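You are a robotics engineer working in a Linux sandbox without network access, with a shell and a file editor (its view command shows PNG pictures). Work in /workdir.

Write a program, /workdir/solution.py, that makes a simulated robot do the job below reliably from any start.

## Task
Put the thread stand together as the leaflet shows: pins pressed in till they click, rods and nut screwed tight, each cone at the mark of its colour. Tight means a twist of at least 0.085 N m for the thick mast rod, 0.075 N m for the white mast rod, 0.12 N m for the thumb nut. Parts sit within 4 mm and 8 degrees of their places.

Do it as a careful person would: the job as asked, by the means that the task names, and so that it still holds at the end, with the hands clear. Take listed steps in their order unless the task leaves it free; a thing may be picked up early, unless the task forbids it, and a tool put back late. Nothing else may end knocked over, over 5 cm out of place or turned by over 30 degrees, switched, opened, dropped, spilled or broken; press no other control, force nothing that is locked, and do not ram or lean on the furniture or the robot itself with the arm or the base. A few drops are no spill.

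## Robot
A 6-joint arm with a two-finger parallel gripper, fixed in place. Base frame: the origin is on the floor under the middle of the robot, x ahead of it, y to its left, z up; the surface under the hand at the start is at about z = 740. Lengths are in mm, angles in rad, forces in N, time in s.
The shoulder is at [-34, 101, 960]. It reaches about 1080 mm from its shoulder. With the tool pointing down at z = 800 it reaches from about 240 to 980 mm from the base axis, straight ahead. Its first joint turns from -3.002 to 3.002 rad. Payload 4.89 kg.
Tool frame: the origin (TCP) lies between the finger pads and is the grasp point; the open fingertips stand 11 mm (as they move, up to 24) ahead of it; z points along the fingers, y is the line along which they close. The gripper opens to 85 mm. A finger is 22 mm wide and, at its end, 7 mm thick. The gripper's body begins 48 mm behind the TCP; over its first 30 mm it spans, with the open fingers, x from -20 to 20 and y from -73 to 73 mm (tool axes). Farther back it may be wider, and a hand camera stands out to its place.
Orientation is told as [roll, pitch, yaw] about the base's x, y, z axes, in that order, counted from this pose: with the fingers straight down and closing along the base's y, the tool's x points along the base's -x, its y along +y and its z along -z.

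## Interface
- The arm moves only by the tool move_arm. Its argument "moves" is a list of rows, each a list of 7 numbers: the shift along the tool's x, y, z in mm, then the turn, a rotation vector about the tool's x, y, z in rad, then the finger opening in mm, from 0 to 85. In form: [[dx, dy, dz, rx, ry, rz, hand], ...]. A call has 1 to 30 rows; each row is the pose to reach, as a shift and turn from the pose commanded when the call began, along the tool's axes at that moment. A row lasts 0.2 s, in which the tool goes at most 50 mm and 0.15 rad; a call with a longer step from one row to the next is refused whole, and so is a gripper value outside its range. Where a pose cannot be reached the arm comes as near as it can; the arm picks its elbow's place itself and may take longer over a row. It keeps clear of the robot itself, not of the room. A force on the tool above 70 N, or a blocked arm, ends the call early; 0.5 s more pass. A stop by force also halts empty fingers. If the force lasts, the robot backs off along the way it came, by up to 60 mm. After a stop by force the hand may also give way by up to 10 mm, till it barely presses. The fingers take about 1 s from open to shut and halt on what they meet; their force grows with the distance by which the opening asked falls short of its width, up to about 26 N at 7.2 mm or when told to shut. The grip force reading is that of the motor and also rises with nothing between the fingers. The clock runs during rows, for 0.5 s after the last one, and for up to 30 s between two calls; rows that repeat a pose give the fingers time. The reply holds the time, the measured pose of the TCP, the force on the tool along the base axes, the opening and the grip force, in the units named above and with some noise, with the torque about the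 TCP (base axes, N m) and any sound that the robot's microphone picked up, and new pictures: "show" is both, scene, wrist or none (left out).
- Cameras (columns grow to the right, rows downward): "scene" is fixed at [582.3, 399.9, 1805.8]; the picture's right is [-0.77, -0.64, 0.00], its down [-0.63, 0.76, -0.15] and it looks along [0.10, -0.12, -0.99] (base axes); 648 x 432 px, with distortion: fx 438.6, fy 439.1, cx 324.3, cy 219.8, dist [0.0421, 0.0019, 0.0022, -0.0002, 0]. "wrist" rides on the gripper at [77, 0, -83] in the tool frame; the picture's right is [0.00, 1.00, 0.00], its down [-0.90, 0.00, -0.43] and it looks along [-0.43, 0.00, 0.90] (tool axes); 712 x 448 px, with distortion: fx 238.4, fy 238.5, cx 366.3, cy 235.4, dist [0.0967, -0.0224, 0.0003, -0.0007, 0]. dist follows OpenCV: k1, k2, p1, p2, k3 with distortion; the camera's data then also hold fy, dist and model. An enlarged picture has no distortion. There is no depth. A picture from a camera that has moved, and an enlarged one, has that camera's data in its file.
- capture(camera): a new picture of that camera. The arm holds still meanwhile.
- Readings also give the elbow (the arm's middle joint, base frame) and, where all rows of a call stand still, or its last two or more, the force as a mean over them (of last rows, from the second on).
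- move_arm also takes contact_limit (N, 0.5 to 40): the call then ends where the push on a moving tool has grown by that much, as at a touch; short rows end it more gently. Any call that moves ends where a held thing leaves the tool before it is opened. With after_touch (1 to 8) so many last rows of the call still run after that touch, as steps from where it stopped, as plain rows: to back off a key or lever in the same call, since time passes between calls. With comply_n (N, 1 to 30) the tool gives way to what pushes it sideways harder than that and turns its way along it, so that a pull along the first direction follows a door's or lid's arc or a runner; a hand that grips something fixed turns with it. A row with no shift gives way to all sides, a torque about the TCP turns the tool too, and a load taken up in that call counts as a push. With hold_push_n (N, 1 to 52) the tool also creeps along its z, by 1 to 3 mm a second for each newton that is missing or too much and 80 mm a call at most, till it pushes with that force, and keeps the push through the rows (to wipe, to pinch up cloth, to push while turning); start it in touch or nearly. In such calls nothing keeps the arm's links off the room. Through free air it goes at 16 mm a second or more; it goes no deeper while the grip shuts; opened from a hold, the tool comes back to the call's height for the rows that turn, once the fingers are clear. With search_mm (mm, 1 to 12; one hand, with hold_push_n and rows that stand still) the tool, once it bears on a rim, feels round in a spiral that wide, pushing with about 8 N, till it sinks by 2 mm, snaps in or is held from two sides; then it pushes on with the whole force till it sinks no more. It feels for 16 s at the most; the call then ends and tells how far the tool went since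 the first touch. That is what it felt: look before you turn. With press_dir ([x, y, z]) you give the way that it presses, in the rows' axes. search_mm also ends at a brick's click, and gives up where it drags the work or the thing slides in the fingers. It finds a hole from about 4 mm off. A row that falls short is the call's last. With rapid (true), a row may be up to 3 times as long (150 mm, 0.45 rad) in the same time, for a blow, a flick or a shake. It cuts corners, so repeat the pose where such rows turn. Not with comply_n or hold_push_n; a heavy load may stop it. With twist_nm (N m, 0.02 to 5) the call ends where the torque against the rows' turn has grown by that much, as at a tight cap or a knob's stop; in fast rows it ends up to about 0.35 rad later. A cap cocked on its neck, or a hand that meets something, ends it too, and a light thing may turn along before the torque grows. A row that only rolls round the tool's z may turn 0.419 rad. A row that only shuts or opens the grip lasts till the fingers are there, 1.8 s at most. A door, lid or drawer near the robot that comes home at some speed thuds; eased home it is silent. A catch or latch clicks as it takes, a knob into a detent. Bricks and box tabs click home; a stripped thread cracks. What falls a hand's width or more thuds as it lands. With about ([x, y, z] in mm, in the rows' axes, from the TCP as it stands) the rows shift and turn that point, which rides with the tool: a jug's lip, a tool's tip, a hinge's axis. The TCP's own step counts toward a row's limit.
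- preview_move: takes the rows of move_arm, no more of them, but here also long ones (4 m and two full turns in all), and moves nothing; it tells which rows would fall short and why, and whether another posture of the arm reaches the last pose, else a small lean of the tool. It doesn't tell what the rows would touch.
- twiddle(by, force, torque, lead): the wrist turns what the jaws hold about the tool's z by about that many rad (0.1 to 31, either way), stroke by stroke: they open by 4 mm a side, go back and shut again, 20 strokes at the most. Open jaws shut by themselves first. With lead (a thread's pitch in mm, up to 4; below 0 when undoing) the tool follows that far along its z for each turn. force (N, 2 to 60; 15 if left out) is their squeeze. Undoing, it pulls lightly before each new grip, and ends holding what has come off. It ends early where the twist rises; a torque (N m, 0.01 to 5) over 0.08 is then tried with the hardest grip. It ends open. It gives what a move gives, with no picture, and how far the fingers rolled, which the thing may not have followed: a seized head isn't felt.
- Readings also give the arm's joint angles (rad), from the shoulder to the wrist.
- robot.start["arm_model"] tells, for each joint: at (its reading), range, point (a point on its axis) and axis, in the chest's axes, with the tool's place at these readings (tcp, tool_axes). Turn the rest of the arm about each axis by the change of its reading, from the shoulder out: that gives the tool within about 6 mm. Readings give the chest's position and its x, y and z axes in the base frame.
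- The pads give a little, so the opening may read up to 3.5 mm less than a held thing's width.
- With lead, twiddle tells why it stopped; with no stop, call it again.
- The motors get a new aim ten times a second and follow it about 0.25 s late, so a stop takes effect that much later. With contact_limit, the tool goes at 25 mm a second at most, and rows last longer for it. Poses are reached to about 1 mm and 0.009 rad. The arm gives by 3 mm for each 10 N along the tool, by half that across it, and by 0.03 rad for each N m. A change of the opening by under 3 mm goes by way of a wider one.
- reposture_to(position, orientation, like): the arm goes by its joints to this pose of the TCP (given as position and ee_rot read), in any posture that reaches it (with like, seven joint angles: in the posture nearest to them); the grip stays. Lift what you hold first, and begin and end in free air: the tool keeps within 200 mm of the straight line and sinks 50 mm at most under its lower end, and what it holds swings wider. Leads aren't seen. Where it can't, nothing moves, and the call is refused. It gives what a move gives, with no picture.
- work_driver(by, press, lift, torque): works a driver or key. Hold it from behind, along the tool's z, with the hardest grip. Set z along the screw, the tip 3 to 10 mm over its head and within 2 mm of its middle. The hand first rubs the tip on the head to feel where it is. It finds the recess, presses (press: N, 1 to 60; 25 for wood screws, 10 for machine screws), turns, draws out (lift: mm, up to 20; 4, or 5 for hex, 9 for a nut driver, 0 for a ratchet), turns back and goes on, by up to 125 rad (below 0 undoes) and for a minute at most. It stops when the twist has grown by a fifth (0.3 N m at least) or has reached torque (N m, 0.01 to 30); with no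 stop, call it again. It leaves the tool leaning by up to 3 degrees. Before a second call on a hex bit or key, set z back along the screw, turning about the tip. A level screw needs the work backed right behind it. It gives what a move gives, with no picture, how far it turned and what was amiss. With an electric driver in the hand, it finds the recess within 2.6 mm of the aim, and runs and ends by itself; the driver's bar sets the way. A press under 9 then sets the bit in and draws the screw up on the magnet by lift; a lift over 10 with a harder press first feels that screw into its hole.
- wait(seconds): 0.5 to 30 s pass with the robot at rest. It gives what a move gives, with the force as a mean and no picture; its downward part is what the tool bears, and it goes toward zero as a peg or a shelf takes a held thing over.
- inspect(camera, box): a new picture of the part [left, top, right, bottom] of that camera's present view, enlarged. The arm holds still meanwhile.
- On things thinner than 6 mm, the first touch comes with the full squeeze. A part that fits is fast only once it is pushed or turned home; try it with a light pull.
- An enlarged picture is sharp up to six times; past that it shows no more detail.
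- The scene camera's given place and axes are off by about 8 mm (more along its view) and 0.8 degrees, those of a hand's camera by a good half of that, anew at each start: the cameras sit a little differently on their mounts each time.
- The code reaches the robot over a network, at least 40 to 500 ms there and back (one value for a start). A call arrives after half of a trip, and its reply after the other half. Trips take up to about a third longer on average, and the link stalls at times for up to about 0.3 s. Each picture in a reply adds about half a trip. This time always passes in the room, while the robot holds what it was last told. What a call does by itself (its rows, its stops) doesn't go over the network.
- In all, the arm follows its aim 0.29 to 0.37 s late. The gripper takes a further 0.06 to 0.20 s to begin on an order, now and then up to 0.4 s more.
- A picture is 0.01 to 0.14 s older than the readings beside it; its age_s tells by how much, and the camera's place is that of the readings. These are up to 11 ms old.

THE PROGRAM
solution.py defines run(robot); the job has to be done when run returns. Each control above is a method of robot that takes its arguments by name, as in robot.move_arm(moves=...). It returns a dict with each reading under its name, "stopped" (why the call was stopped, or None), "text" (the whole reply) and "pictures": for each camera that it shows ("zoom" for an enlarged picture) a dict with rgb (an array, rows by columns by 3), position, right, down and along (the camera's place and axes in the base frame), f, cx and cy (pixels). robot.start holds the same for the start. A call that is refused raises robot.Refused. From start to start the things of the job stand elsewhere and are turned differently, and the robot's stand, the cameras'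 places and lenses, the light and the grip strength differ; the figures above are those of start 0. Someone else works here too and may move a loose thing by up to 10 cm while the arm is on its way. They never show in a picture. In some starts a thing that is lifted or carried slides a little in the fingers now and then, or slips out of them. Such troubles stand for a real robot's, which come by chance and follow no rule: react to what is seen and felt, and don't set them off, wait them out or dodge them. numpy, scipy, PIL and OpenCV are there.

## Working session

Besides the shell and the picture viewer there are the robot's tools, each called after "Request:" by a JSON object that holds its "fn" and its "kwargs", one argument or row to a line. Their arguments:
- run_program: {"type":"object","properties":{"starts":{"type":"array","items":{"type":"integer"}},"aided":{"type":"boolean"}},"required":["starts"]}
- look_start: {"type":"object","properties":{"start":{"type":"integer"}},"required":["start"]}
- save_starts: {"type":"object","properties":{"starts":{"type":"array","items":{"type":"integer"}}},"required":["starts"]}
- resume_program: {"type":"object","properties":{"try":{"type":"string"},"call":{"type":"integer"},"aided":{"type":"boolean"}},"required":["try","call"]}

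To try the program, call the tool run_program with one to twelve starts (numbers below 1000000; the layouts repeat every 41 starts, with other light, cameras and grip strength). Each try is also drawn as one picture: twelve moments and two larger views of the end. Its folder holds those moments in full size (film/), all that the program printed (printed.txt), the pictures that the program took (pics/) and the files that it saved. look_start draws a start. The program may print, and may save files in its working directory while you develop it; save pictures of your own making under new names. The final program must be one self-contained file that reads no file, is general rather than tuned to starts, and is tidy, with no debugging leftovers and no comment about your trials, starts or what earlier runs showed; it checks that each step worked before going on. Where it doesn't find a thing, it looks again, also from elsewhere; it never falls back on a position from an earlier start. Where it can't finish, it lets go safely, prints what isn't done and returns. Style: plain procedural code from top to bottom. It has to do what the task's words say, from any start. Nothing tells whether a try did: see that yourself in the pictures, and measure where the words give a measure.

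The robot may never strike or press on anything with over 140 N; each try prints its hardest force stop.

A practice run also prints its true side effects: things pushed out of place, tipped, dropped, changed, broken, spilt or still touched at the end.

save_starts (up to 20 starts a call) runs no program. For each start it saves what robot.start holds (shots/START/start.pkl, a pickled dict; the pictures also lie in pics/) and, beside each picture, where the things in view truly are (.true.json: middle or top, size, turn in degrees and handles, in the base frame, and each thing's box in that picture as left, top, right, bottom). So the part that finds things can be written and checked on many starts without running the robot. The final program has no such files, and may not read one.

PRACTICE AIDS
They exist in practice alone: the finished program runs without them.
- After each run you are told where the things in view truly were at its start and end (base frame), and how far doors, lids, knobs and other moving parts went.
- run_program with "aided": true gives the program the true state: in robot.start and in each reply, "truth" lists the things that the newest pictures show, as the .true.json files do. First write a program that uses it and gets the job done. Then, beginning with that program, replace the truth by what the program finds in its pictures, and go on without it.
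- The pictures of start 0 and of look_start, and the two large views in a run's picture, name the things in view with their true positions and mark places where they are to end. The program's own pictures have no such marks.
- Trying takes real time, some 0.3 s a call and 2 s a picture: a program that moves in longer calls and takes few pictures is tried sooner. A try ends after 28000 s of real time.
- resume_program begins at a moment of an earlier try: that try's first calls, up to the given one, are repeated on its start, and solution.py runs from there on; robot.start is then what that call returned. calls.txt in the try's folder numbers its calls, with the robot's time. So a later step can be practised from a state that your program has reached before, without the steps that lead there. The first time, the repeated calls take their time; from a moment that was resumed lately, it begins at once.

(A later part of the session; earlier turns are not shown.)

```bash
cd /workdir && cat > dev/endcheck.py <<'EOF'
import sys, numpy as np
for line in sys.stdin:
    s, *v = map(float, line.split()); b = np.array(v[:2]); yaw = v[2]
    errs = [np.linalg.norm(np.array(v[3+2*i:5+2*i]) - b - 52*np.array([np.cos(a), np.sin(a)])) for i, a in enumerate(np.radians(yaw + 210 + 120*np.arange(3)))]
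    print(int(s), 'cones off (mm)', np.round(errs, 1), 'ring off (deg)', (v[9]-yaw-30+60) % 120 - 60)
EOF
python3 dev/endcheck.py <<'EOF'
2062 312 650 -61 267 676 310 598 357 676 -31
2063 754 380 -103 738 430 719 343 804 369 167
2064 667 173 -116 664 225 625 143 714 150 34
2065 699 299 -100 681 349 664 258 750 289 50
2066 409 537 -59 363 562 410 485 454 564 90
2067 739 357 -109 729 407 699 322 788 338 161
2068 678 369 -99 660 417 646 328 729 359 -70
2069 278 636 -72 240 670 268 585 327 652 78
2070 318 640 -54 270 662 322 588 359 671 -25
2071 784 -434 -151 811 -390 733 -433 809 -480 -121
2072 660 257 -129 669 310 613 239 701 225 141
2073 693 461 -109 684 511 655 428 743 445 160
2074 450 643 -57 404 666 452 591 494 671 -25
2075 710 263 -107 700 313 672 228 759 248 161
2076 756 300 -116 752 353 712 271 802 277 34
2077 693 423 -102 678 472 658 384 744 411 166
2078 705 439 -95 684 487 676 397 758 436 -65
2079 564 491 25 534 449 617 487 542 538 -65
2080 222 653 -54 175 675 228 601 264 684 -24
2081 319 639 -54 271 661 325 588 362 670 -25
2082 550 -233 -99 532 -184 517 -274 602 -242 -70
2083 678 298 -99 660 346 645 258 730 290 -70
2084 316 637 -68 274 670 309 586 364 658 -159
2085 604 -174 -91 578 -130 577 -219 655 -175 -61
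EOF
cmp solution.py tmp/final_041.py && echo unchanged
```

```text
2062 cones off (mm) [0.9 1.1 0.9] ring off (deg) 0.0
2063 cones off (mm) [0.8 1.1 1. ] ring off (deg) 0.0
2064 cones off (mm) [0.6 1.4 0.3] ring off (deg) 0.0
2065 cones off (mm) [1.2 2.  1. ] ring off (deg) 0.0
2066 cones off (mm) [0.6 0.1 0.5] ring off (deg) -1.0
2067 cones off (mm) [1.  1.2 2.1] ring off (deg) 0.0
2068 cones off (mm) [0.8 0.9 1.9] ring off (deg) -1.0
2069 cones off (mm) [1.  0.8 0.5] ring off (deg) 0.0
2070 cones off (mm) [1.  1.5 1.2] ring off (deg) -1.0
2071 cones off (mm) [0.6 1.  0.6] ring off (deg) 0.0
2072 cones off (mm) [1.9 1.7 0.9] ring off (deg) 0.0
2073 cones off (mm) [1.4 1.7 1.2] ring off (deg) -1.0
2074 cones off (mm) [0.7 0.7 0.5] ring off (deg) 2.0
2075 cones off (mm) [1.8 0.5 0.8] ring off (deg) -2.0
2076 cones off (mm) [1.2 0.9 0.8] ring off (deg) 0.0
2077 cones off (mm) [1.2 0.4 1.2] ring off (deg) -2.0
2078 cones off (mm) [1.3 1.  1.9] ring off (deg) 0.0
2079 cones off (mm) [0.6 1.3 0.1] ring off (deg) 0.0
2080 cones off (mm) [1.  0.6 0.4] ring off (deg) 0.0
2081 cones off (mm) [1.  0.9 1. ] ring off (deg) -1.0
2082 cones off (mm) [0.8 0.6 1.1] ring off (deg) -1.0
2083 cones off (mm) [0.8 0.5 0.7] ring off (deg) -1.0
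2084 cones off (mm) [1.4 0.5 1.5] ring off (deg) -1.0
2085 cones off (mm) [1.7 0.5 1. ] ring off (deg) 0.0
unchanged
```

Request:
{"fn": "run_program", "kwargs": {
  "starts": [2086,2087,2088,2089,2090,2091,2092,2093,2094,2095,2096,2097]
}}

```text
start 2086: the program ran to its end; ended at 1794 s after 822 calls; force stops 0; side effects: none; picture: runs/047_start2086/film.png
truly, at the start (base frame, mm): thread stand base middle [755.0, 293.0, 754.0], turned -115.0 degrees; cone holder middle [555.0, 368.0, 758.0], turned 171.0 degrees; red thread cone middle [903.0, 557.0, 782.0], turned 110.0 degrees; cone holder middle [564.0, 201.0, 758.0], turned 146.0 degrees; green thread cone middle [947.0, 440.0, 782.0], turned -6.0 degrees; cone holder middle [626.0, 617.0, 758.0], turned -178.0 degrees; blue thread cone middle [715.0, 517.0, 782.0], turned 40.0 degrees; thread guide ring middle [507.0, 92.0, 746.0], turned -44.0 degrees; spool pin middle [652.0, 156.0, 780.0], turned -112.0 degrees; spool pin middle [694.0, 140.0, 780.0], turned -112.0 degrees; spool pin middle [736.0, 123.0, 780.0], turned -112.0 degrees; thick mast rod middle [787.0, 103.0, 793.0], turned -112.0 degrees; white mast rod middle [838.0, 82.0, 793.0], turned -112.0 degrees; thumb nut middle [736.0, 54.0, 748.0], turned -100.0 degrees; pin block middle [745.0, 119.0, 750.0], turned -112.0 degrees; pink kit box right front ear middle [590.0, -123.0, 741.0], turned to -0.0 degrees (shut 90.0, open 0.0)
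truly, at the end (base frame, mm): thread stand base middle [755.0, 292.0, 754.0], turned -115.0 degrees; red thread cone middle [750.0, 343.0, 798.0], turned 41.0 degrees; cone holder middle [751.0, 343.0, 774.0], turned -155.0 degrees; green thread cone middle [712.0, 261.0, 798.0], turned -13.0 degrees; blue thread cone middle [803.0, 270.0, 798.0], turned 22.0 degrees; thread guide ring middle [755.0, 292.0, 923.0], turned 35.0 degrees; spool pin middle [750.0, 344.0, 780.0], turned -47.0 degrees; thick mast rod middle [755.0, 292.0, 805.0], turned -26.0 degrees; white mast rod middle [755.0, 292.0, 890.0], turned -25.0 degrees; thumb nut middle [755.0, 292.0, 937.0], turned -114.0 degrees; pin block middle [744.0, 118.0, 750.0], turned -112.0 degrees; pink kit box right front ear middle [590.0, -123.0, 741.0], turned to -0.0 degrees (shut 90.0, open 0.0)
truly, parts that move: pink kit box right front ear turns from 90 (shut) to 0 (open) degrees: -0 at the start, -0 to -0 on the way, -0 at the end; pink kit box right side turns from 90 (shut) to 0 (open) degrees: -0 at the start, -0 to -0 on the way, -0 at the end; pink kit box inner wall turns from 90 (shut) to 0 (open) degrees: 0 at the start, 0 to 0 on the way, 0 at the end
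Trying again: the holder is not where it was seen.
The thread stand is assembled.

start 2087: the program ran to its end; ended at 1730 s after 794 calls; force stops 0; side effects: none; picture: runs/047_start2087/film.png
truly, at the start (base frame, mm): thread stand base middle [691.0, 393.0, 754.0], turned -111.0 degrees; cone holder middle [494.0, 491.0, 758.0], turned -129.0 degrees; red thread cone middle [736.0, 594.0, 782.0], turned 21.0 degrees; cone holder middle [867.0, 592.0, 758.0], turned -134.0 degrees; green thread cone middle [857.0, 482.0, 782.0], turned -97.0 degrees; cone holder middle [806.0, 544.0, 758.0], turned 133.0 degrees; blue thread cone middle [591.0, 595.0, 782.0], turned -91.0 degrees; thread guide ring middle [423.0, 74.0, 746.0], turned 167.0 degrees; spool pin middle [527.0, 261.0, 780.0], turned -113.0 degrees; spool pin middle [569.0, 243.0, 780.0], turned -113.0 degrees; spool pin middle [610.0, 226.0, 780.0], turned -113.0 degrees; thick mast rod middle [661.0, 205.0, 793.0], turned -113.0 degrees; white mast rod middle [712.0, 183.0, 793.0], turned -113.0 degrees; thumb nut middle [730.0, 104.0, 748.0], turned -86.0 degrees
truly, at the end (base frame, mm): thread stand base middle [692.0, 393.0, 754.0], turned -112.0 degrees; red thread cone middle [684.0, 444.0, 798.0], turned 53.0 degrees; green thread cone middle [651.0, 361.0, 798.0], turned -100.0 degrees; blue thread cone middle [740.0, 374.0, 798.0], turned -120.0 degrees; thread guide ring middle [692.0, 393.0, 923.0], turned 158.0 degrees; spool pin middle [684.0, 445.0, 780.0], turned 73.0 degrees; thick mast rod middle [692.0, 393.0, 805.0], turned -28.0 degrees; white mast rod middle [692.0, 393.0, 890.0], turned -67.0 degrees; thumb nut middle [692.0, 393.0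, 937.0], turned -42.0 degrees; pin block middle [619.0, 222.0, 750.0], turned -113.0 degrees; pink kit box right front ear middle [520.0, -53.0, 741.0], turned to -0.0 degrees (shut 90.0, open 0.0); pink kit box inner wall middle [626.0, -18.0, 741.0], turned to 0.0 degrees (shut 90.0, open 0.0); pink kit box wall top middle [622.0, -44.0, 741.0], turned to -0.0 degrees (shut 90.0, open 0.0)
truly, parts that move: pink kit box right side turns from 90 (shut) to 0 (open) degrees: -0 at the start, -0 to -0 on the way, -0 at the end; pink kit box right front ear turns from 90 (shut) to 0 (open) degrees: -0 at the start, -0 to -0 on the way, -0 at the end; pink kit box inner wall turns from 90 (shut) to 0 (open) degrees: 0 at the start, 0 to 0 on the way, 0 at the end; pink kit box wall top turns from 90 (shut) to 0 (open) degrees: -0 at the start, -0 to -0 on the way, -0 at the end
Trying again: the pin slipped out of the fingers.
Trying again: the pin has to be gripped anew.
The thread stand is assembled.

start 2088: the program ran to its end; ended at 1633 s after 727 calls; force stops 0; side effects: none; picture: runs/047_start2088/film.png
truly, at the start (base frame, mm): thread stand base middle [678.0, 298.0, 754.0], turned -99.0 degrees; cone holder middle [778.0, 546.0, 758.0], turned 133.0 degrees; red thread cone middle [864.0, 562.0, 782.0], turned -96.0 degrees; cone holder middle [459.0, 440.0, 758.0], turned -5.0 degrees; green thread cone middle [800.0, 474.0, 782.0], turned -71.0 degrees; cone holder middle [852.0, 406.0, 758.0], turned -102.0 degrees; blue thread cone middle [612.0, 563.0, 782.0], turned -10.0 degrees; thread guide ring middle [519.0, 66.0, 746.0], turned 50.0 degrees; spool pin middle [591.0, 155.0, 780.0], turned -100.0 degrees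; spool pin middle [635.0, 147.0, 780.0], turned -100.0 degrees; spool pin middle [679.0, 139.0, 780.0], turned -100.0 degrees; thick mast rod middle [733.0, 129.0, 793.0], turned -100.0 degrees; white mast rod middle [787.0, 119.0, 793.0], turned -100.0 degrees; thumb nut middle [804.0, 70.0, 748.0], turned -126.0 degrees; pin block middle [689.0, 137.0, 750.0], turned -100.0 degrees; pink kit box inner wall middle [626.0, -88.0, 741.0], turned to 0.0 degrees (shut 90.0, open 0.0)
truly, at the end (base frame, mm): thread stand base middle [677.0, 298.0, 754.0], turned -99.0 degrees; red thread cone middle [659.0, 347.0, 798.0], turned -155.0 degrees; cone holder middle [659.0, 347.0, 774.0], turned -81.0 degrees; green thread cone middle [644.0, 259.0, 798.0], turned -73.0 degrees; blue thread cone middle [729.0, 291.0, 798.0], turned -33.0 degrees; thread guide ring middle [677.0, 298.0, 923.0], turned 170.0 degrees; spool pin middle [659.0, 347.0, 780.0], turned -129.0 degrees; thick mast rod middle [677.0, 298.0, 805.0], turned -16.0 degrees; white mast rod middle [677.0, 298.0, 890.0], turned -16.0 degrees; thumb nut middle [677.0, 298.0, 937.0], turned -17.0 degrees; pin block middle [689.0, 137.0, 750.0], turned -100.0 degrees; pink kit box right front ear middle [520.0, -123.0, 741.0], turned to -0.0 degrees (shut 90.0, open 0.0); pink kit box inner wall middle [626.0, -88.0, 741.0], turned to 0.0 degrees (shut 90.0, open 0.0)
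truly, parts that move: pink kit box inner wall turns from 90 (shut) to 0 (open) degrees: 0 at the start, 0 to 0 on the way, 0 at the end; pink kit box right front ear turns from 90 (shut) to 0 (open) degrees: -0 at the start, -0 to -0 on the way, -0 at the end
Trying again: the ring is not where it was seen.
The thread stand is assembled.

start 2089: the program ran to its end; ended at 1835 s after 914 calls; force stops 0; side effects: none; picture: runs/047_start2089/film.png
truly, at the start (base frame, mm): thread stand base middle [678.0, 298.0, 754.0], turned -99.0 degrees; cone holder middle [794.0, 528.0, 758.0], turned 110.0 degrees; red thread cone middle [728.0, 588.0, 782.0], turned -160.0 degrees; cone holder middle [481.0, 435.0, 758.0], turned -123.0 degrees; green thread cone middle [841.0, 398.0, 782.0], turned -69.0 degrees; cone holder middle [610.0, 482.0, 758.0], turned 160.0 degrees; blue thread cone middle [534.0, 536.0, 782.0], turned 131.0 degrees; thread guide ring middle [487.0, 20.0, 746.0], turned 123.0 degrees; spool pin middle [551.0, 165.0, 780.0], turned -106.0 degrees; spool pin middle [594.0, 152.0, 780.0], turned -106.0 degrees; spool pin middle [638.0, 140.0, 780.0], turned -106.0 degrees; thick mast rod middle [690.0, 124.0, 793.0], turned -106.0 degrees; white mast rod middle [743.0, 109.0, 793.0], turned -106.0 degrees; thumb nut middle [714.0, -33.0, 748.0], turned -171.0 degrees; pin block middle [647.0, 137.0, 750.0], turned -106.0 degrees; pink kit box inner wall middle [626.0, -88.0, 741.0], turned to 0.0 degrees (shut 90.0, open 0.0)
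truly, at the end (base frame, mm): thread stand base middle [677.0, 298.0, 754.0], turned -99.0 degrees; red thread cone middle [659.0, 347.0, 798.0], turned 135.0 degrees; cone holder middle [659.0, 347.0, 774.0], turned 161.0 degrees; green thread cone middle [645.0, 259.0, 798.0], turned -66.0 degrees; blue thread cone middle [729.0, 291.0, 798.0], turned 106.0 degrees; thread guide ring middle [677.0, 299.0, 923.0], turned 169.0 degrees; spool pin middle [659.0, 347.0, 780.0], turned -133.0 degrees; thick mast rod middle [677.0, 298.0, 805.0], turned -21.0 degrees; white mast rod middle [677.0, 298.0, 890.0], turned -20.0 degrees; thumb nut middle [677.0, 298.0, 937.0], turned -130.0 degrees; pin block middle [647.0, 138.0, 750.0], turned -106.0 degrees; pink kit box right front ear middle [520.0, -123.0, 741.0], turned to -0.0 degrees (shut 90.0, open 0.0); pink kit box inner wall middle [626.0, -88.0, 741.0], turned to 0.0 degrees (shut 90.0, open 0.0)
truly, parts that move: pink kit box inner wall turns from 90 (shut) to 0 (open) degrees: 0 at the start, 0 to 0 on the way, 0 at the end; pink kit box right front ear turns from 90 (shut) to 0 (open) degrees: -0 at the start, -0 to -0 on the way, -0 at the end; pink kit box wall top turns from 90 (shut) to 0 (open) degrees: -0 at the start, -0 to -0 on the way, -0 at the end; pink kit box left front ear turns from 90 (shut) to 0 (open) degrees: -0 at the start, -0 to -0 on the way, -0 at the end
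The thread stand is assembled.

start 2090: the program ran to its end; ended at 1659 s after 784 calls; force stops 0; side effects: none; picture: runs/047_start2090/film.png
truly, at the start (base frame, mm): thread stand base middle [597.0, -464.0, 754.0], turned -153.0 degrees; cone holder middle [862.0, -289.0, 758.0], turned -106.0 degrees; red thread cone middle [838.0, -358.0, 782.0], turned -159.0 degrees; cone holder middle [764.0, -482.0, 758.0], turned -51.0 degrees; green thread cone middle [847.0, -488.0, 782.0], turned -12.0 degrees; cone holder middle [608.0, -282.0, 758.0], turned -13.0 degrees; blue thread cone middle [718.0, -253.0, 782.0], turned 121.0 degrees; thread guide ring middle [287.0, -533.0, 746.0], turned -149.0 degrees; spool pin middle [366.0, -374.0, 780.0], turned -161.0 degrees; spool pin middle [381.0, -417.0, 780.0], turned -161.0 degrees; spool pin middle [396.0, -459.0, 780.0], turned -161.0 degrees; thick mast rod middle [414.0, -511.0, 793.0], turned -161.0 degrees; white mast rod middle [432.0, -563.0, 793.0], turned -161.0 degrees; thumb nut middle [475.0, -731.0, 748.0], turned 88.0 degrees; pin block middle [399.0, -469.0, 750.0], turned -161.0 degrees
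truly, at the end (base frame, mm): thread stand base middle [597.0, -464.0, 754.0], turned -153.0 degrees; red thread cone middle [625.0, -419.0, 798.0], turned 147.0 degrees; green thread cone middle [546.0, -460.0, 798.0], turned -17.0 degrees; blue thread cone middle [621.0, -510.0, 798.0], turned 94.0 degrees; thread guide ring middle [597.0, -463.0, 923.0], turned -124.0 degrees; thick mast rod middle [597.0, -464.0, 805.0], turned -75.0 degrees; white mast rod middle [597.0, -464.0, 890.0], turned -87.0 degrees; thumb nut middle [597.0, -464.0, 937.0], turned 119.0 degrees; pin block middle [399.0, -467.0, 750.0], turned -161.0 degrees
truly, parts that move: pink kit box inner wall turns from 90 (shut) to 0 (open) degrees: 0 at the start, 0 to 0 on the way, 0 at the end; pink kit box right front ear turns from 90 (shut) to 0 (open) degrees: -0 at the start, -0 to -0 on the way, -0 at the end; pink kit box left front ear turns from 90 (shut) to 0 (open) degrees: -0 at the start, -0 to -0 on the way, -0 at the end
Trying again: the blue cone is not where it was seen.
The thread stand is assembled.

start 2091: the program ran to its end; ended at 1965 s after 804 calls; force stops 0; side effects: none; picture: runs/047_start2091/film.png
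truly, at the start (base frame, mm): thread stand base middle [722.0, 266.0, 754.0], turned -109.0 degrees; cone holder middle [556.0, 348.0, 758.0], turned 118.0 degrees; red thread cone middle [768.0, 544.0, 782.0], turned 131.0 degrees; cone holder middle [651.0, 464.0, 758.0], turned -66.0 degrees; green thread cone middle [897.0, 390.0, 782.0], turned -51.0 degrees; cone holder middle [848.0, 444.0, 758.0], turned 137.0 degrees; blue thread cone middle [520.0, 544.0, 782.0], turned 170.0 degrees; thread guide ring middle [546.0, 33.0, 746.0], turned -34.0 degrees; spool pin middle [620.0, 120.0, 780.0], turned -99.0 degrees; spool pin middle [664.0, 113.0, 780.0], turned -99.0 degrees; spool pin middle [708.0, 106.0, 780.0], turned -99.0 degrees; thick mast rod middle [763.0, 98.0, 793.0], turned -99.0 degrees; white mast rod middle [817.0, 89.0, 793.0], turned -99.0 degrees; thumb nut middle [868.0, 25.0, 748.0], turned 148.0 degrees
truly, at the end (base frame, mm): thread stand base middle [722.0, 265.0, 754.0], turned -110.0 degrees; cone holder middle [713.0, 316.0, 774.0], turned 172.0 degrees; red thread cone middle [713.0, 316.0, 798.0], turned 167.0 degrees; green thread cone middle [682.0, 231.0, 798.0], turned -59.0 degrees; blue thread cone middle [770.0, 246.0, 798.0], turned 139.0 degrees; thread guide ring middle [722.0, 265.0, 923.0], turned -80.0 degrees; spool pin middle [713.0, 316.0, 780.0], turned -139.0 degrees; thick mast rod middle [722.0, 265.0, 805.0], turned -16.0 degrees; white mast rod middle [722.0, 265.0, 890.0], turned -15.0 degrees; thumb nut middle [722.0, 265.0, 937.0], turned 177.0 degrees; pin block middle [717.0, 104.0, 750.0], turned -99.0 degrees; pink kit box right front ear middle [555.0, -159.0, 741.0], turned to -0.0 degrees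 (shut 90.0, open 0.0)
truly, parts that move: pink kit box right front ear turns from 90 (shut) to 0 (open) degrees: -0 at the start, -0 to -0 on the way, -0 at the end; pink kit box right side turns from 90 (shut) to 0 (open) degrees: -0 at the start, -0 to -0 on the way, -0 at the end; pink kit box inner wall turns from 90 (shut) to 0 (open) degrees: 0 at the start, 0 to 0 on the way, 0 at the end; pink kit box left front ear turns from 90 (shut) to 0 (open) degrees: -0 at the start, -0 to -0 on the way, -0 at the end
Trying again: the ring is not where it was seen.
The thread stand is assembled.

start 2092: the program ran to its end; ended at 1886 s after 853 calls; force stops 0; side effects: none; picture: runs/047_start2092/film.png
truly, at the start (base frame, mm): thread stand base middle [678.0, 298.0, 754.0], turned -99.0 degrees; cone holder middle [679.0, 597.0, 758.0], turned -26.0 degrees; red thread cone middle [833.0, 550.0, 782.0], turned 73.0 degrees; cone holder middle [814.0, 400.0, 758.0], turned -64.0 degrees; green thread cone middle [908.0, 497.0, 782.0], turned -17.0 degrees; cone holder middle [549.0, 561.0, 758.0], turned 18.0 degrees; blue thread cone middle [761.0, 498.0, 782.0], turned -161.0 degrees; thread guide ring middle [466.0, 197.0, 746.0], turned -119.0 degrees; spool pin middle [584.0, 156.0, 780.0], turned -99.0 degrees; spool pin middle [629.0, 149.0, 780.0], turned -99.0 degrees; spool pin middle [673.0, 142.0, 780.0], turned -99.0 degrees; thick mast rod middle [727.0, 133.0, 793.0], turned -99.0 degrees; white mast rod middle [782.0, 124.0, 793.0], turned -99.0 degrees; thumb nut middle [821.0, 53.0, 748.0], turned 13.0 degrees
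truly, at the end (base frame, mm): thread stand base middle [678.0, 298.0, 754.0], turned -99.0 degrees; red thread cone middle [659.0, 346.0, 798.0], turned 14.0 degrees; green thread cone middle [646.0, 256.0, 798.0], turned -28.0 degrees; cone holder middle [659.0, 346.0, 774.0], turned -63.0 degrees; blue thread cone middle [730.0, 288.0, 798.0], turned -175.0 degrees; thread guide ring middle [678.0, 298.0, 923.0], turned -70.0 degrees; spool pin middle [659.0, 346.0, 780.0], turned -128.0 degrees; thick mast rod middle [678.0, 298.0, 805.0], turned -20.0 degrees; white mast rod middle [678.0, 298.0, 890.0], turned -15.0 degrees; thumb nut middle [678.0, 298.0, 937.0], turned 46.0 degrees; pin block middle [683.0, 139.0, 750.0], turned -99.0 degrees; pink kit box right front ear middle [520.0, -123.0, 741.0], turned to -0.0 degrees (shut 90.0, open 0.0); pink kit box inner wall middle [626.0, -88.0, 741.0], turned to 0.0 degrees (shut 90.0, open 0.0)
truly, parts that move: pink kit box right front ear turns from 90 (shut) to 0 (open) degrees: -0 at the start, -0 to -0 on the way, -0 at the end; pink kit box inner wall turns from 90 (shut) to 0 (open) degrees: 0 at the start, 0 to 0 on the way, 0 at the end; pink kit box left front ear turns from 90 (shut) to 0 (open) degrees: -0 at the start, -0 to -0 on the way, -0 at the end
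Trying again: the pin slipped out of the fingers.
Trying again: the pin has to be gripped anew.
The thread stand is assembled.

start 2093: the program ran to its end; ended at 1624 s after 733 calls; force stops 0; side effects: none; picture: runs/047_start2093/film.png
truly, at the start (base frame, mm): thread stand base middle [318.0, 638.0, 754.0], turned -66.0 degrees; cone holder middle [183.0, 463.0, 758.0], turned -93.0 degrees; red thread cone middle [284.0, 981.0, 782.0], turned -65.0 degrees; cone holder middle [91.0, 709.0, 758.0], turned 18.0 degrees; green thread cone middle [236.0, 878.0, 782.0], turned -3.0 degrees; cone holder middle [93.0, 568.0, 758.0], turned -110.0 degrees; blue thread cone middle [108.0, 820.0, 782.0], turned -4.0 degrees; thread guide ring middle [287.0, 305.0, 746.0], turned 114.0 degrees; spool pin middle [353.0, 473.0, 780.0], turned -54.0 degrees; spool pin middle [389.0, 500.0, 780.0], turned -54.0 degrees; spool pin middle [426.0, 526.0, 780.0], turned -54.0 degrees; thick mast rod middle [470.0, 559.0, 793.0], turned -54.0 degrees; white mast rod middle [515.0, 591.0, 793.0], turned -54.0 degrees; thumb nut middle [610.0, 454.0, 748.0], turned -146.0 degrees; pin block middle [434.0, 532.0, 750.0], turned -54.0 degrees; pink kit box inner wall middle [555.0, 331.0, 741.0], turned to 0.0 degrees (shut 90.0, open 0.0)
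truly, at the end (base frame, mm): thread stand base middle [318.0, 637.0, 754.0], turned -66.0 degrees; cone holder middle [276.0, 668.0, 774.0], turned -50.0 degrees; red thread cone middle [277.0, 669.0, 798.0], turned -131.0 degrees; green thread cone middle [313.0, 586.0, 798.0], turned -19.0 degrees; blue thread cone middle [366.0, 659.0, 798.0], turned -28.0 degrees; thread guide ring middle [318.0, 638.0, 923.0], turned -156.0 degrees; spool pin middle [276.0, 668.0, 781.0], turned 1.0 degrees; thick mast rod middle [318.0, 637.0, 805.0], turned 30.0 degrees; white mast rod middle [318.0, 637.0, 890.0], turned -34.0 degrees; thumb nut middle [318.0, 637.0, 937.0], turned -105.0 degrees; pin block middle [435.0, 529.0, 750.0], turned -54.0 degrees; pink kit box right front ear middle [505.0, 230.0, 741.0], turned to -0.0 degrees (shut 90.0, open 0.0)
truly, parts that move: pink kit box inner wall turns from 90 (shut) to 0 (open) degrees: 0 at the start, 0 to 0 on the way, 0 at the end; pink kit box right side turns from 90 (shut) to 0 (open) degrees: -0 at the start, -0 to -0 on the way, -0 at the end; pink kit box right front ear turns from 90 (shut) to 0 (open) degrees: -0 at the start, -0 to -0 on the way, -0 at the end; pink kit box left front ear turns from 90 (shut) to 0 (open) degrees: -0 at the start, -0 to -0 on the way, -0 at the end
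Trying again: the ring sits turned.
The thread stand is assembled.

start 2094: the program ran to its end; ended at 1549 s after 702 calls; force stops 0; side effects: none; picture: runs/047_start2094/film.png
truly, at the start (base frame, mm): thread stand base middle [713.0, 355.0, 754.0], turned -104.0 degrees; cone holder middle [764.0, 609.0, 758.0], turned -162.0 degrees; red thread cone middle [826.0, 549.0, 782.0], turned -104.0 degrees; cone holder middle [650.0, 589.0, 758.0], turned -170.0 degrees; green thread cone middle [963.0, 557.0, 782.0], turned 95.0 degrees; cone holder middle [548.0, 423.0, 758.0], turned 154.0 degrees; blue thread cone middle [481.0, 527.0, 782.0], turned 65.0 degrees; thread guide ring middle [531.0, 85.0, 746.0], turned -56.0 degrees; spool pin middle [620.0, 191.0, 780.0], turned -99.0 degrees; spool pin middle [664.0, 184.0, 780.0], turned -99.0 degrees; spool pin middle [708.0, 177.0, 780.0], turned -99.0 degrees; thick mast rod middle [763.0, 169.0, 793.0], turned -99.0 degrees; white mast rod middle [817.0, 160.0, 793.0], turned -99.0 degrees; thumb nut middle [829.0, 68.0, 748.0], turned -68.0 degrees; pink kit box front wall middle [653.0, -106.0, 741.0], turned to -0.0 degrees (shut 90.0, open 0.0); pink kit box wall top middle [658.0, -79.0, 741.0], turned to -0.0 degrees (shut 90.0, open 0.0)
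truly, at the end (base frame, mm): thread stand base middle [713.0, 354.0, 754.0], turned -104.0 degrees; red thread cone middle [698.0, 406.0, 798.0], turned -155.0 degrees; green thread cone middle [678.0, 316.0, 798.0], turned 137.0 degrees; cone holder middle [698.0, 405.0, 774.0], turned -154.0 degrees; blue thread cone middle [765.0, 342.0, 798.0], turned 40.0 degrees; thread guide ring middle [713.0, 355.0, 923.0], turned 46.0 degrees; spool pin middle [698.0, 404.0, 780.0], turned -37.0 degrees; thick mast rod middle [713.0, 354.0, 805.0], turned -14.0 degrees; white mast rod middle [713.0, 354.0, 890.0], turned -13.0 degrees; thumb nut middle [713.0, 354.0, 937.0], turned -36.0 degrees; pin block middle [719.0, 176.0, 750.0], turned -99.0 degrees; pink kit box right front ear middle [555.0, -88.0, 741.0], turned to -0.0 degrees (shut 90.0, open 0.0)
truly, parts that move: pink kit box front wall turns from 90 (shut) to 0 (open) degrees: -0 at the start, -0 to -0 on the way, -0 at the end; pink kit box wall top turns from 90 (shut) to 0 (open) degrees: -0 at the start, -0 to -0 on the way, -0 at the end; pink kit box right front ear turns from 90 (shut) to 0 (open) degrees: -0 at the start, -0 to -0 on the way, -0 at the end; pink kit box inner wall turns from 90 (shut) to 0 (open) degrees: 0 at the start, 0 to 0 on the way, 0 at the end; pink kit box left front ear turns from 90 (shut) to 0 (open) degrees: -0 at the start, -0 to -0 on the way, -0 at the end
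The thread stand is assembled.

start 2095: the program ran to its end; ended at 1837 s after 852 calls; force stops 0; side effects: none; picture: runs/047_start2095/film.png
truly, at the start (base frame, mm): thread stand base middle [678.0, 369.0, 754.0], turned -99.0 degrees; cone holder middle [565.0, 535.0, 758.0], turned -44.0 degrees; red thread cone middle [696.0, 636.0, 782.0], turned 123.0 degrees; cone holder middle [591.0, 641.0, 758.0], turned 88.0 degrees; green thread cone middle [755.0, 547.0, 782.0], turned -100.0 degrees; cone holder middle [876.0, 575.0, 758.0], turned 68.0 degrees; blue thread cone middle [465.0, 523.0, 782.0], turned -108.0 degrees; thread guide ring middle [472.0, 173.0, 746.0], turned -148.0 degrees; spool pin middle [615.0, 218.0, 780.0], turned -105.0 degrees; spool pin middle [658.0, 206.0, 780.0], turned -105.0 degrees; spool pin middle [702.0, 194.0, 780.0], turned -105.0 degrees; thick mast rod middle [755.0, 180.0, 793.0], turned -105.0 degrees; white mast rod middle [808.0, 165.0, 793.0], turned -105.0 degrees; thumb nut middle [662.0, 96.0, 748.0], turned -98.0 degrees
truly, at the end (base frame, mm): thread stand base middle [677.0, 368.0, 754.0], turned -99.0 degrees; cone holder middle [658.0, 416.0, 774.0], turned -115.0 degrees; red thread cone middle [658.0, 416.0, 798.0], turned 161.0 degrees; cone holder middle [644.0, 328.0, 774.0], turned 63.0 degrees; green thread cone middle [645.0, 328.0, 798.0], turned -111.0 degrees; blue thread cone middle [728.0, 359.0, 798.0], turned -131.0 degrees; thread guide ring middle [677.0, 368.0, 923.0], turned -70.0 degrees; spool pin middle [659.0, 417.0, 780.0], turned -141.0 degrees; thick mast rod middle [677.0, 368.0, 805.0], turned -19.0 degrees; white mast rod middle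 [677.0, 368.0, 890.0], turned -17.0 degrees; thumb nut middle [677.0, 368.0, 937.0], turned -61.0 degrees; pin block middle [711.0, 191.0, 750.0], turned -105.0 degrees; pink kit box right front ear middle [520.0, -53.0, 741.0], turned to -0.0 degrees (shut 90.0, open 0.0); pink kit box inner wall middle [626.0, -18.0, 741.0], turned to 0.0 degrees (shut 90.0, open 0.0); pink kit box wall top middle [622.0, -44.0, 741.0], turned to -0.0 degrees (shut 90.0, open 0.0)
truly, parts that move: pink kit box right front ear turns from 90 (shut) to 0 (open) degrees: -0 at the start, -0 to -0 on the way, -0 at the end; pink kit box right side turns from 90 (shut) to 0 (open) degrees: -0 at the start, -0 to -0 on the way, -0 at the end; pink kit box inner wall turns from 90 (shut) to 0 (open) degrees: 0 at the start, 0 to 0 on the way, 0 at the end; pink kit box wall top turns from 90 (shut) to 0 (open) degrees: -0 at the start, -0 to -0 on the way, -0 at the end
The thread stand is assembled.

start 2096: the program ran to its end; ended at 2289 s after 1094 calls; force stops 0; side effects: none; picture: runs/047_start2096/film.png
truly, at the start (base frame, mm): thread stand base middle [717.0, 283.0, 754.0], turned -121.0 degrees; cone holder middle [477.0, 381.0, 758.0], turned 20.0 degrees; red thread cone middle [841.0, 528.0, 782.0], turned 55.0 degrees; cone holder middle [964.0, 441.0, 758.0], turned 76.0 degrees; green thread cone middle [841.0, 416.0, 782.0], turned -28.0 degrees; cone holder middle [952.0, 511.0, 758.0], turned -150.0 degrees; blue thread cone middle [709.0, 551.0, 782.0], turned 165.0 degrees; thread guide ring middle [514.0, 54.0, 746.0], turned -115.0 degrees; spool pin middle [546.0, 143.0, 780.0], turned -105.0 degrees; spool pin middle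 [590.0, 131.0, 780.0], turned -105.0 degrees; spool pin middle [633.0, 119.0, 780.0], turned -105.0 degrees; thick mast rod middle [686.0, 105.0, 793.0], turned -105.0 degrees; white mast rod middle [739.0, 90.0, 793.0], turned -105.0 degrees; thumb nut middle [806.0, 31.0, 748.0], turned -73.0 degrees; pink kit box inner wall middle [662.0, -124.0, 741.0], turned to 0.0 degrees (shut 90.0, open 0.0); pink kit box wall top middle [658.0, -150.0, 741.0], turned to -0.0 degrees (shut 90.0, open 0.0)
truly, at the end (base frame, mm): thread stand base middle [716.0, 283.0, 754.0], turned -122.0 degrees; red thread cone middle [716.0, 335.0, 798.0], turned 94.0 degrees; green thread cone middle [671.0, 259.0, 798.0], turned -37.0 degrees; blue thread cone middle [760.0, 256.0, 798.0], turned 133.0 degrees; thread guide ring middle [716.0, 283.0, 923.0], turned -92.0 degrees; spool pin middle [718.0, 335.0, 780.0], turned -54.0 degrees; thick mast rod middle [716.0, 283.0, 805.0], turned -21.0 degrees; white mast rod middle [716.0, 283.0, 890.0], turned -20.0 degrees; thumb nut middle [716.0, 283.0, 937.0], turned -45.0 degrees; pin block middle [642.0, 117.0, 750.0], turned -105.0 degrees
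truly, parts that move: pink kit box inner wall turns from 90 (shut) to 0 (open) degrees: 0 at the start, 0 to 0 on the way, 0 at the end; pink kit box wall top turns from 90 (shut) to 0 (open) degrees: -0 at the start, -0 to -0 on the way, -0 at the end; pink kit box right front ear turns from 90 (shut) to 0 (open) degrees: -0 at the start, -0 to -0 on the way, -0 at the end; pink kit box right side turns from 90 (shut) to 0 (open) degrees: -0 at the start, -0 to -0 on the way, -0 at the end
The thread stand is assembled.

start 2097: the program ran to its end; ended at 1746 s after 738 calls; force stops 0; side effects: none; picture: runs/047_start2097/film.png
truly, at the start (base frame, mm): thread stand base middle [188.0, -456.0, 754.0], turned 46.0 degrees; cone holder middle [481.0, -681.0, 758.0], turned 165.0 degrees; red thread cone middle [383.0, -767.0, 782.0], turned -87.0 degrees; cone holder middle [451.0, -832.0, 758.0], turned -41.0 degrees; green thread cone middle [256.0, -772.0, 782.0], turned 144.0 degrees; cone holder middle [302.0, -634.0, 758.0], turned -29.0 degrees; blue thread cone middle [492.0, -549.0, 782.0], turned 126.0 degrees; thread guide ring middle [-22.0, -562.0, 746.0], turned -50.0 degrees; spool pin middle [106.0, -665.0, 780.0], turned 146.0 degrees; spool pin middle [81.0, -702.0, 780.0], turned 146.0 degrees; spool pin middle [56.0, -740.0, 780.0], turned 146.0 degrees; thick mast rod middle [25.0, -785.0, 793.0], turned 146.0 degrees; white mast rod middle [-6.0, -831.0, 793.0], turned 146.0 degrees; thumb nut middle [-67.0, -743.0, 748.0], turned -113.0 degrees
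truly, at the end (base frame, mm): thread stand base middle [188.0, -455.0, 754.0], turned 45.0 degrees; red thread cone middle [175.0, -506.0, 798.0], turned -103.0 degrees; green thread cone middle [239.0, -441.0, 798.0], turned 95.0 degrees; blue thread cone middle [152.0, -418.0, 798.0], turned 113.0 degrees; thread guide ring middle [189.0, -456.0, 923.0], turned 75.0 degrees; thick mast rod middle [188.0, -455.0, 805.0], turned -174.0 degrees; white mast rod middle [188.0, -455.0, 890.0], turned -130.0 degrees; thumb nut middle [188.0, -455.0, 937.0], turned -80.0 degrees
truly, parts that move: pink kit box inner wall turns from 90 (shut) to 0 (open) degrees: 0 at the start, 0 to 0 on the way, 0 at the end; pink kit box right front ear turns from 90 (shut) to 0 (open) degrees: -0 at the start, -0 to -0 on the way, -0 at the end; pink kit box left front ear turns from 90 (shut) to 0 (open) degrees: -0 at the start, -0 to -0 on the way, -0 at the end; pink kit box wall top turns from 90 (shut) to 0 (open) degrees: -0 at the start, -0 to -0 on the way, -0 at the end
The thread stand is assembled.
```

```bash
cd /workdir && python3 dev/endcheck.py <<'EOF'
2086 755 292 -115 750 343 712 261 803 270 35
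2087 692 393 -112 684 444 651 361 740 374 158
2088 677 298 -99 659 347 644 259 729 291 170
2089 677 298 -99 659 347 645 259 729 291 169
2090 597 -464 -153 625 -419 546 -460 621 -510 -124
2091 722 265 -110 713 316 682 231 770 246 -80
2092 678 298 -99 659 346 646 256 730 288 -70
2093 318 637 -66 277 669 313 586 366 659 -156
2094 713 354 -104 698 406 678 316 765 342 46
2095 677 368 -99 658 416 645 328 728 359 -70
2096 716 283 -122 716 335 671 259 760 256 -92
2097 188 -455 45 175 -506 239 -441 152 -418 75
EOF
cmp solution.py tmp/final_041.py && cmp solution.py runs/047_start2097/solution.py && echo "final = tried"; grep -n "open(\|pickle\|truth\|import os\|_log" solution.py; echo ---; cat runs/04[167]_start20*/printed.txt | sort | uniq -c | sort -rn; echo; grep -l "slipped" runs/04[167]_start20*/printed.txt
```

```text
2086 cones off (mm) [0.9 1.2 0.9] ring off (deg) 0.0
2087 cones off (mm) [0.9 0.  0.5] ring off (deg) 0.0
2088 cones off (mm) [0.8 1.4 1.3] ring off (deg) -1.0
2089 cones off (mm) [0.8 1.6 1.3] ring off (deg) -2.0
2090 cones off (mm) [1.4 1.6 0.5] ring off (deg) -1.0
2091 cones off (mm) [0.2 0.6 1.5] ring off (deg) 0.0
2092 cones off (mm) [0.7 1.7 2. ] ring off (deg) -1.0
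2093 cones off (mm) [1.8 0.8 1. ] ring off (deg) 0.0
2094 cones off (mm) [2.1 1.3 1.6] ring off (deg) 0.0
2095 cones off (mm) [0.7 0.8 0.9] ring off (deg) -1.0
2096 cones off (mm) [1.8 1.  0.6] ring off (deg) 0.0
2097 cones off (mm) [0.9 0.9 0.8] ring off (deg) 0.0
final = tried
---
     36 The thread stand is assembled.
      5 Trying again: the base had to be found anew.
      3 Trying again: the holder is not where it was seen.
      3 Trying again: the green cone was in the way.
      2 Trying again: the ring sits turned.
      2 Trying again: the ring is not where it was seen.
      2 Trying again: the pin slipped out of the fingers.
      2 Trying again: the pin has to be gripped anew.
      2 Trying again: the green cone slipped out of the fingers.
      1 Trying again: the ring does not show in its place.
      1 Trying again: the nut slipped out of the fingers.
      1 Trying again: the nut is not where it was seen.
      1 Trying again: the green cone has to be gripped anew.
      1 Trying again: the blue cone slipped out of the fingers.
      1 Trying again: the blue cone is not where it was seen.

runs/041_start2070/printed.txt
runs/041_start2071/printed.txt
runs/046_start2074/printed.txt
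runs/047_start2087/printed.txt
runs/047_start2092/printed.txt
```

View /workdir/runs/047_start2092/film.png

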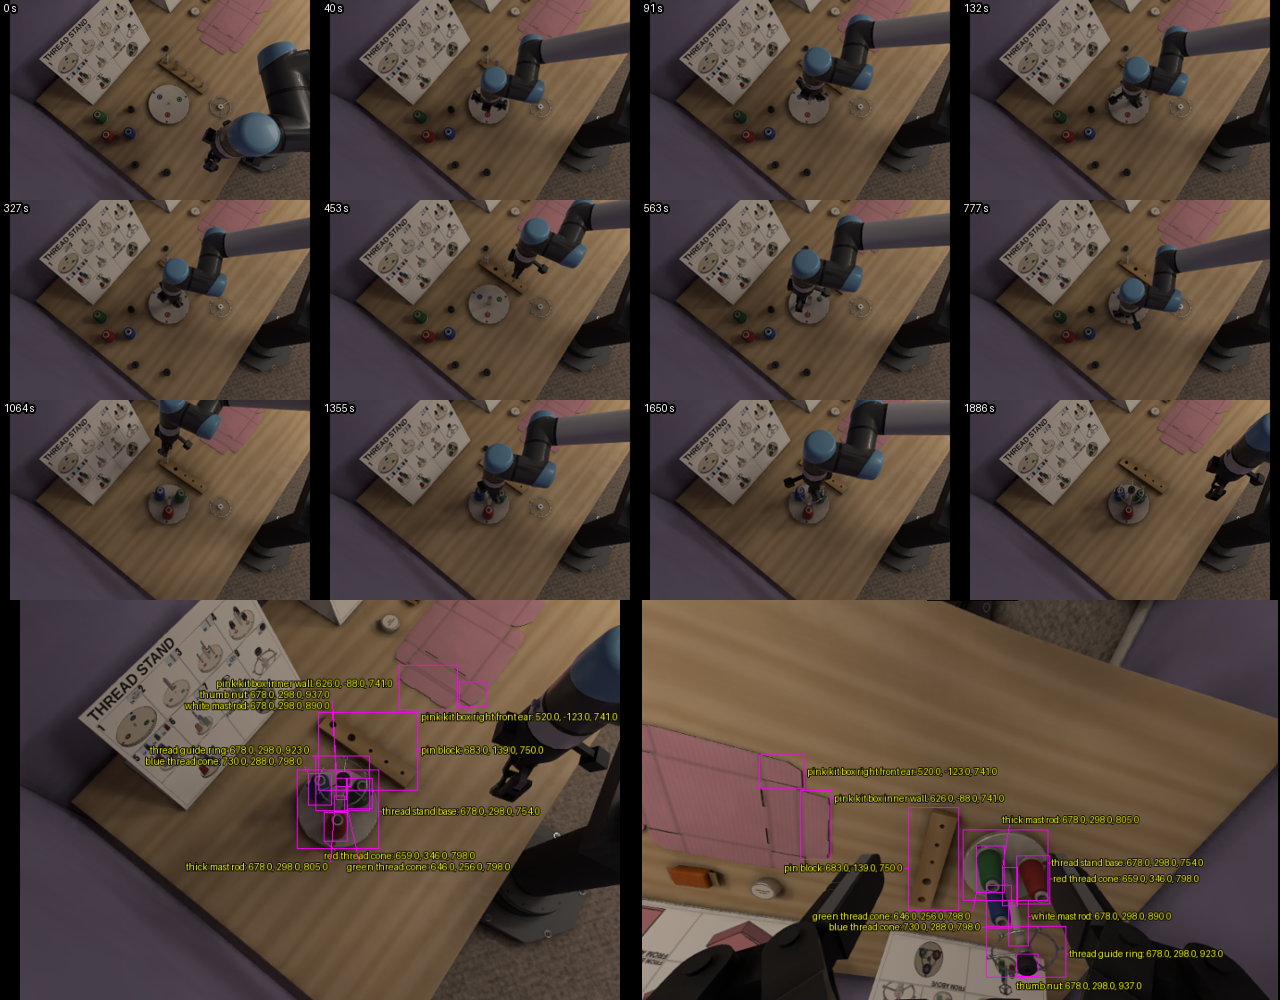

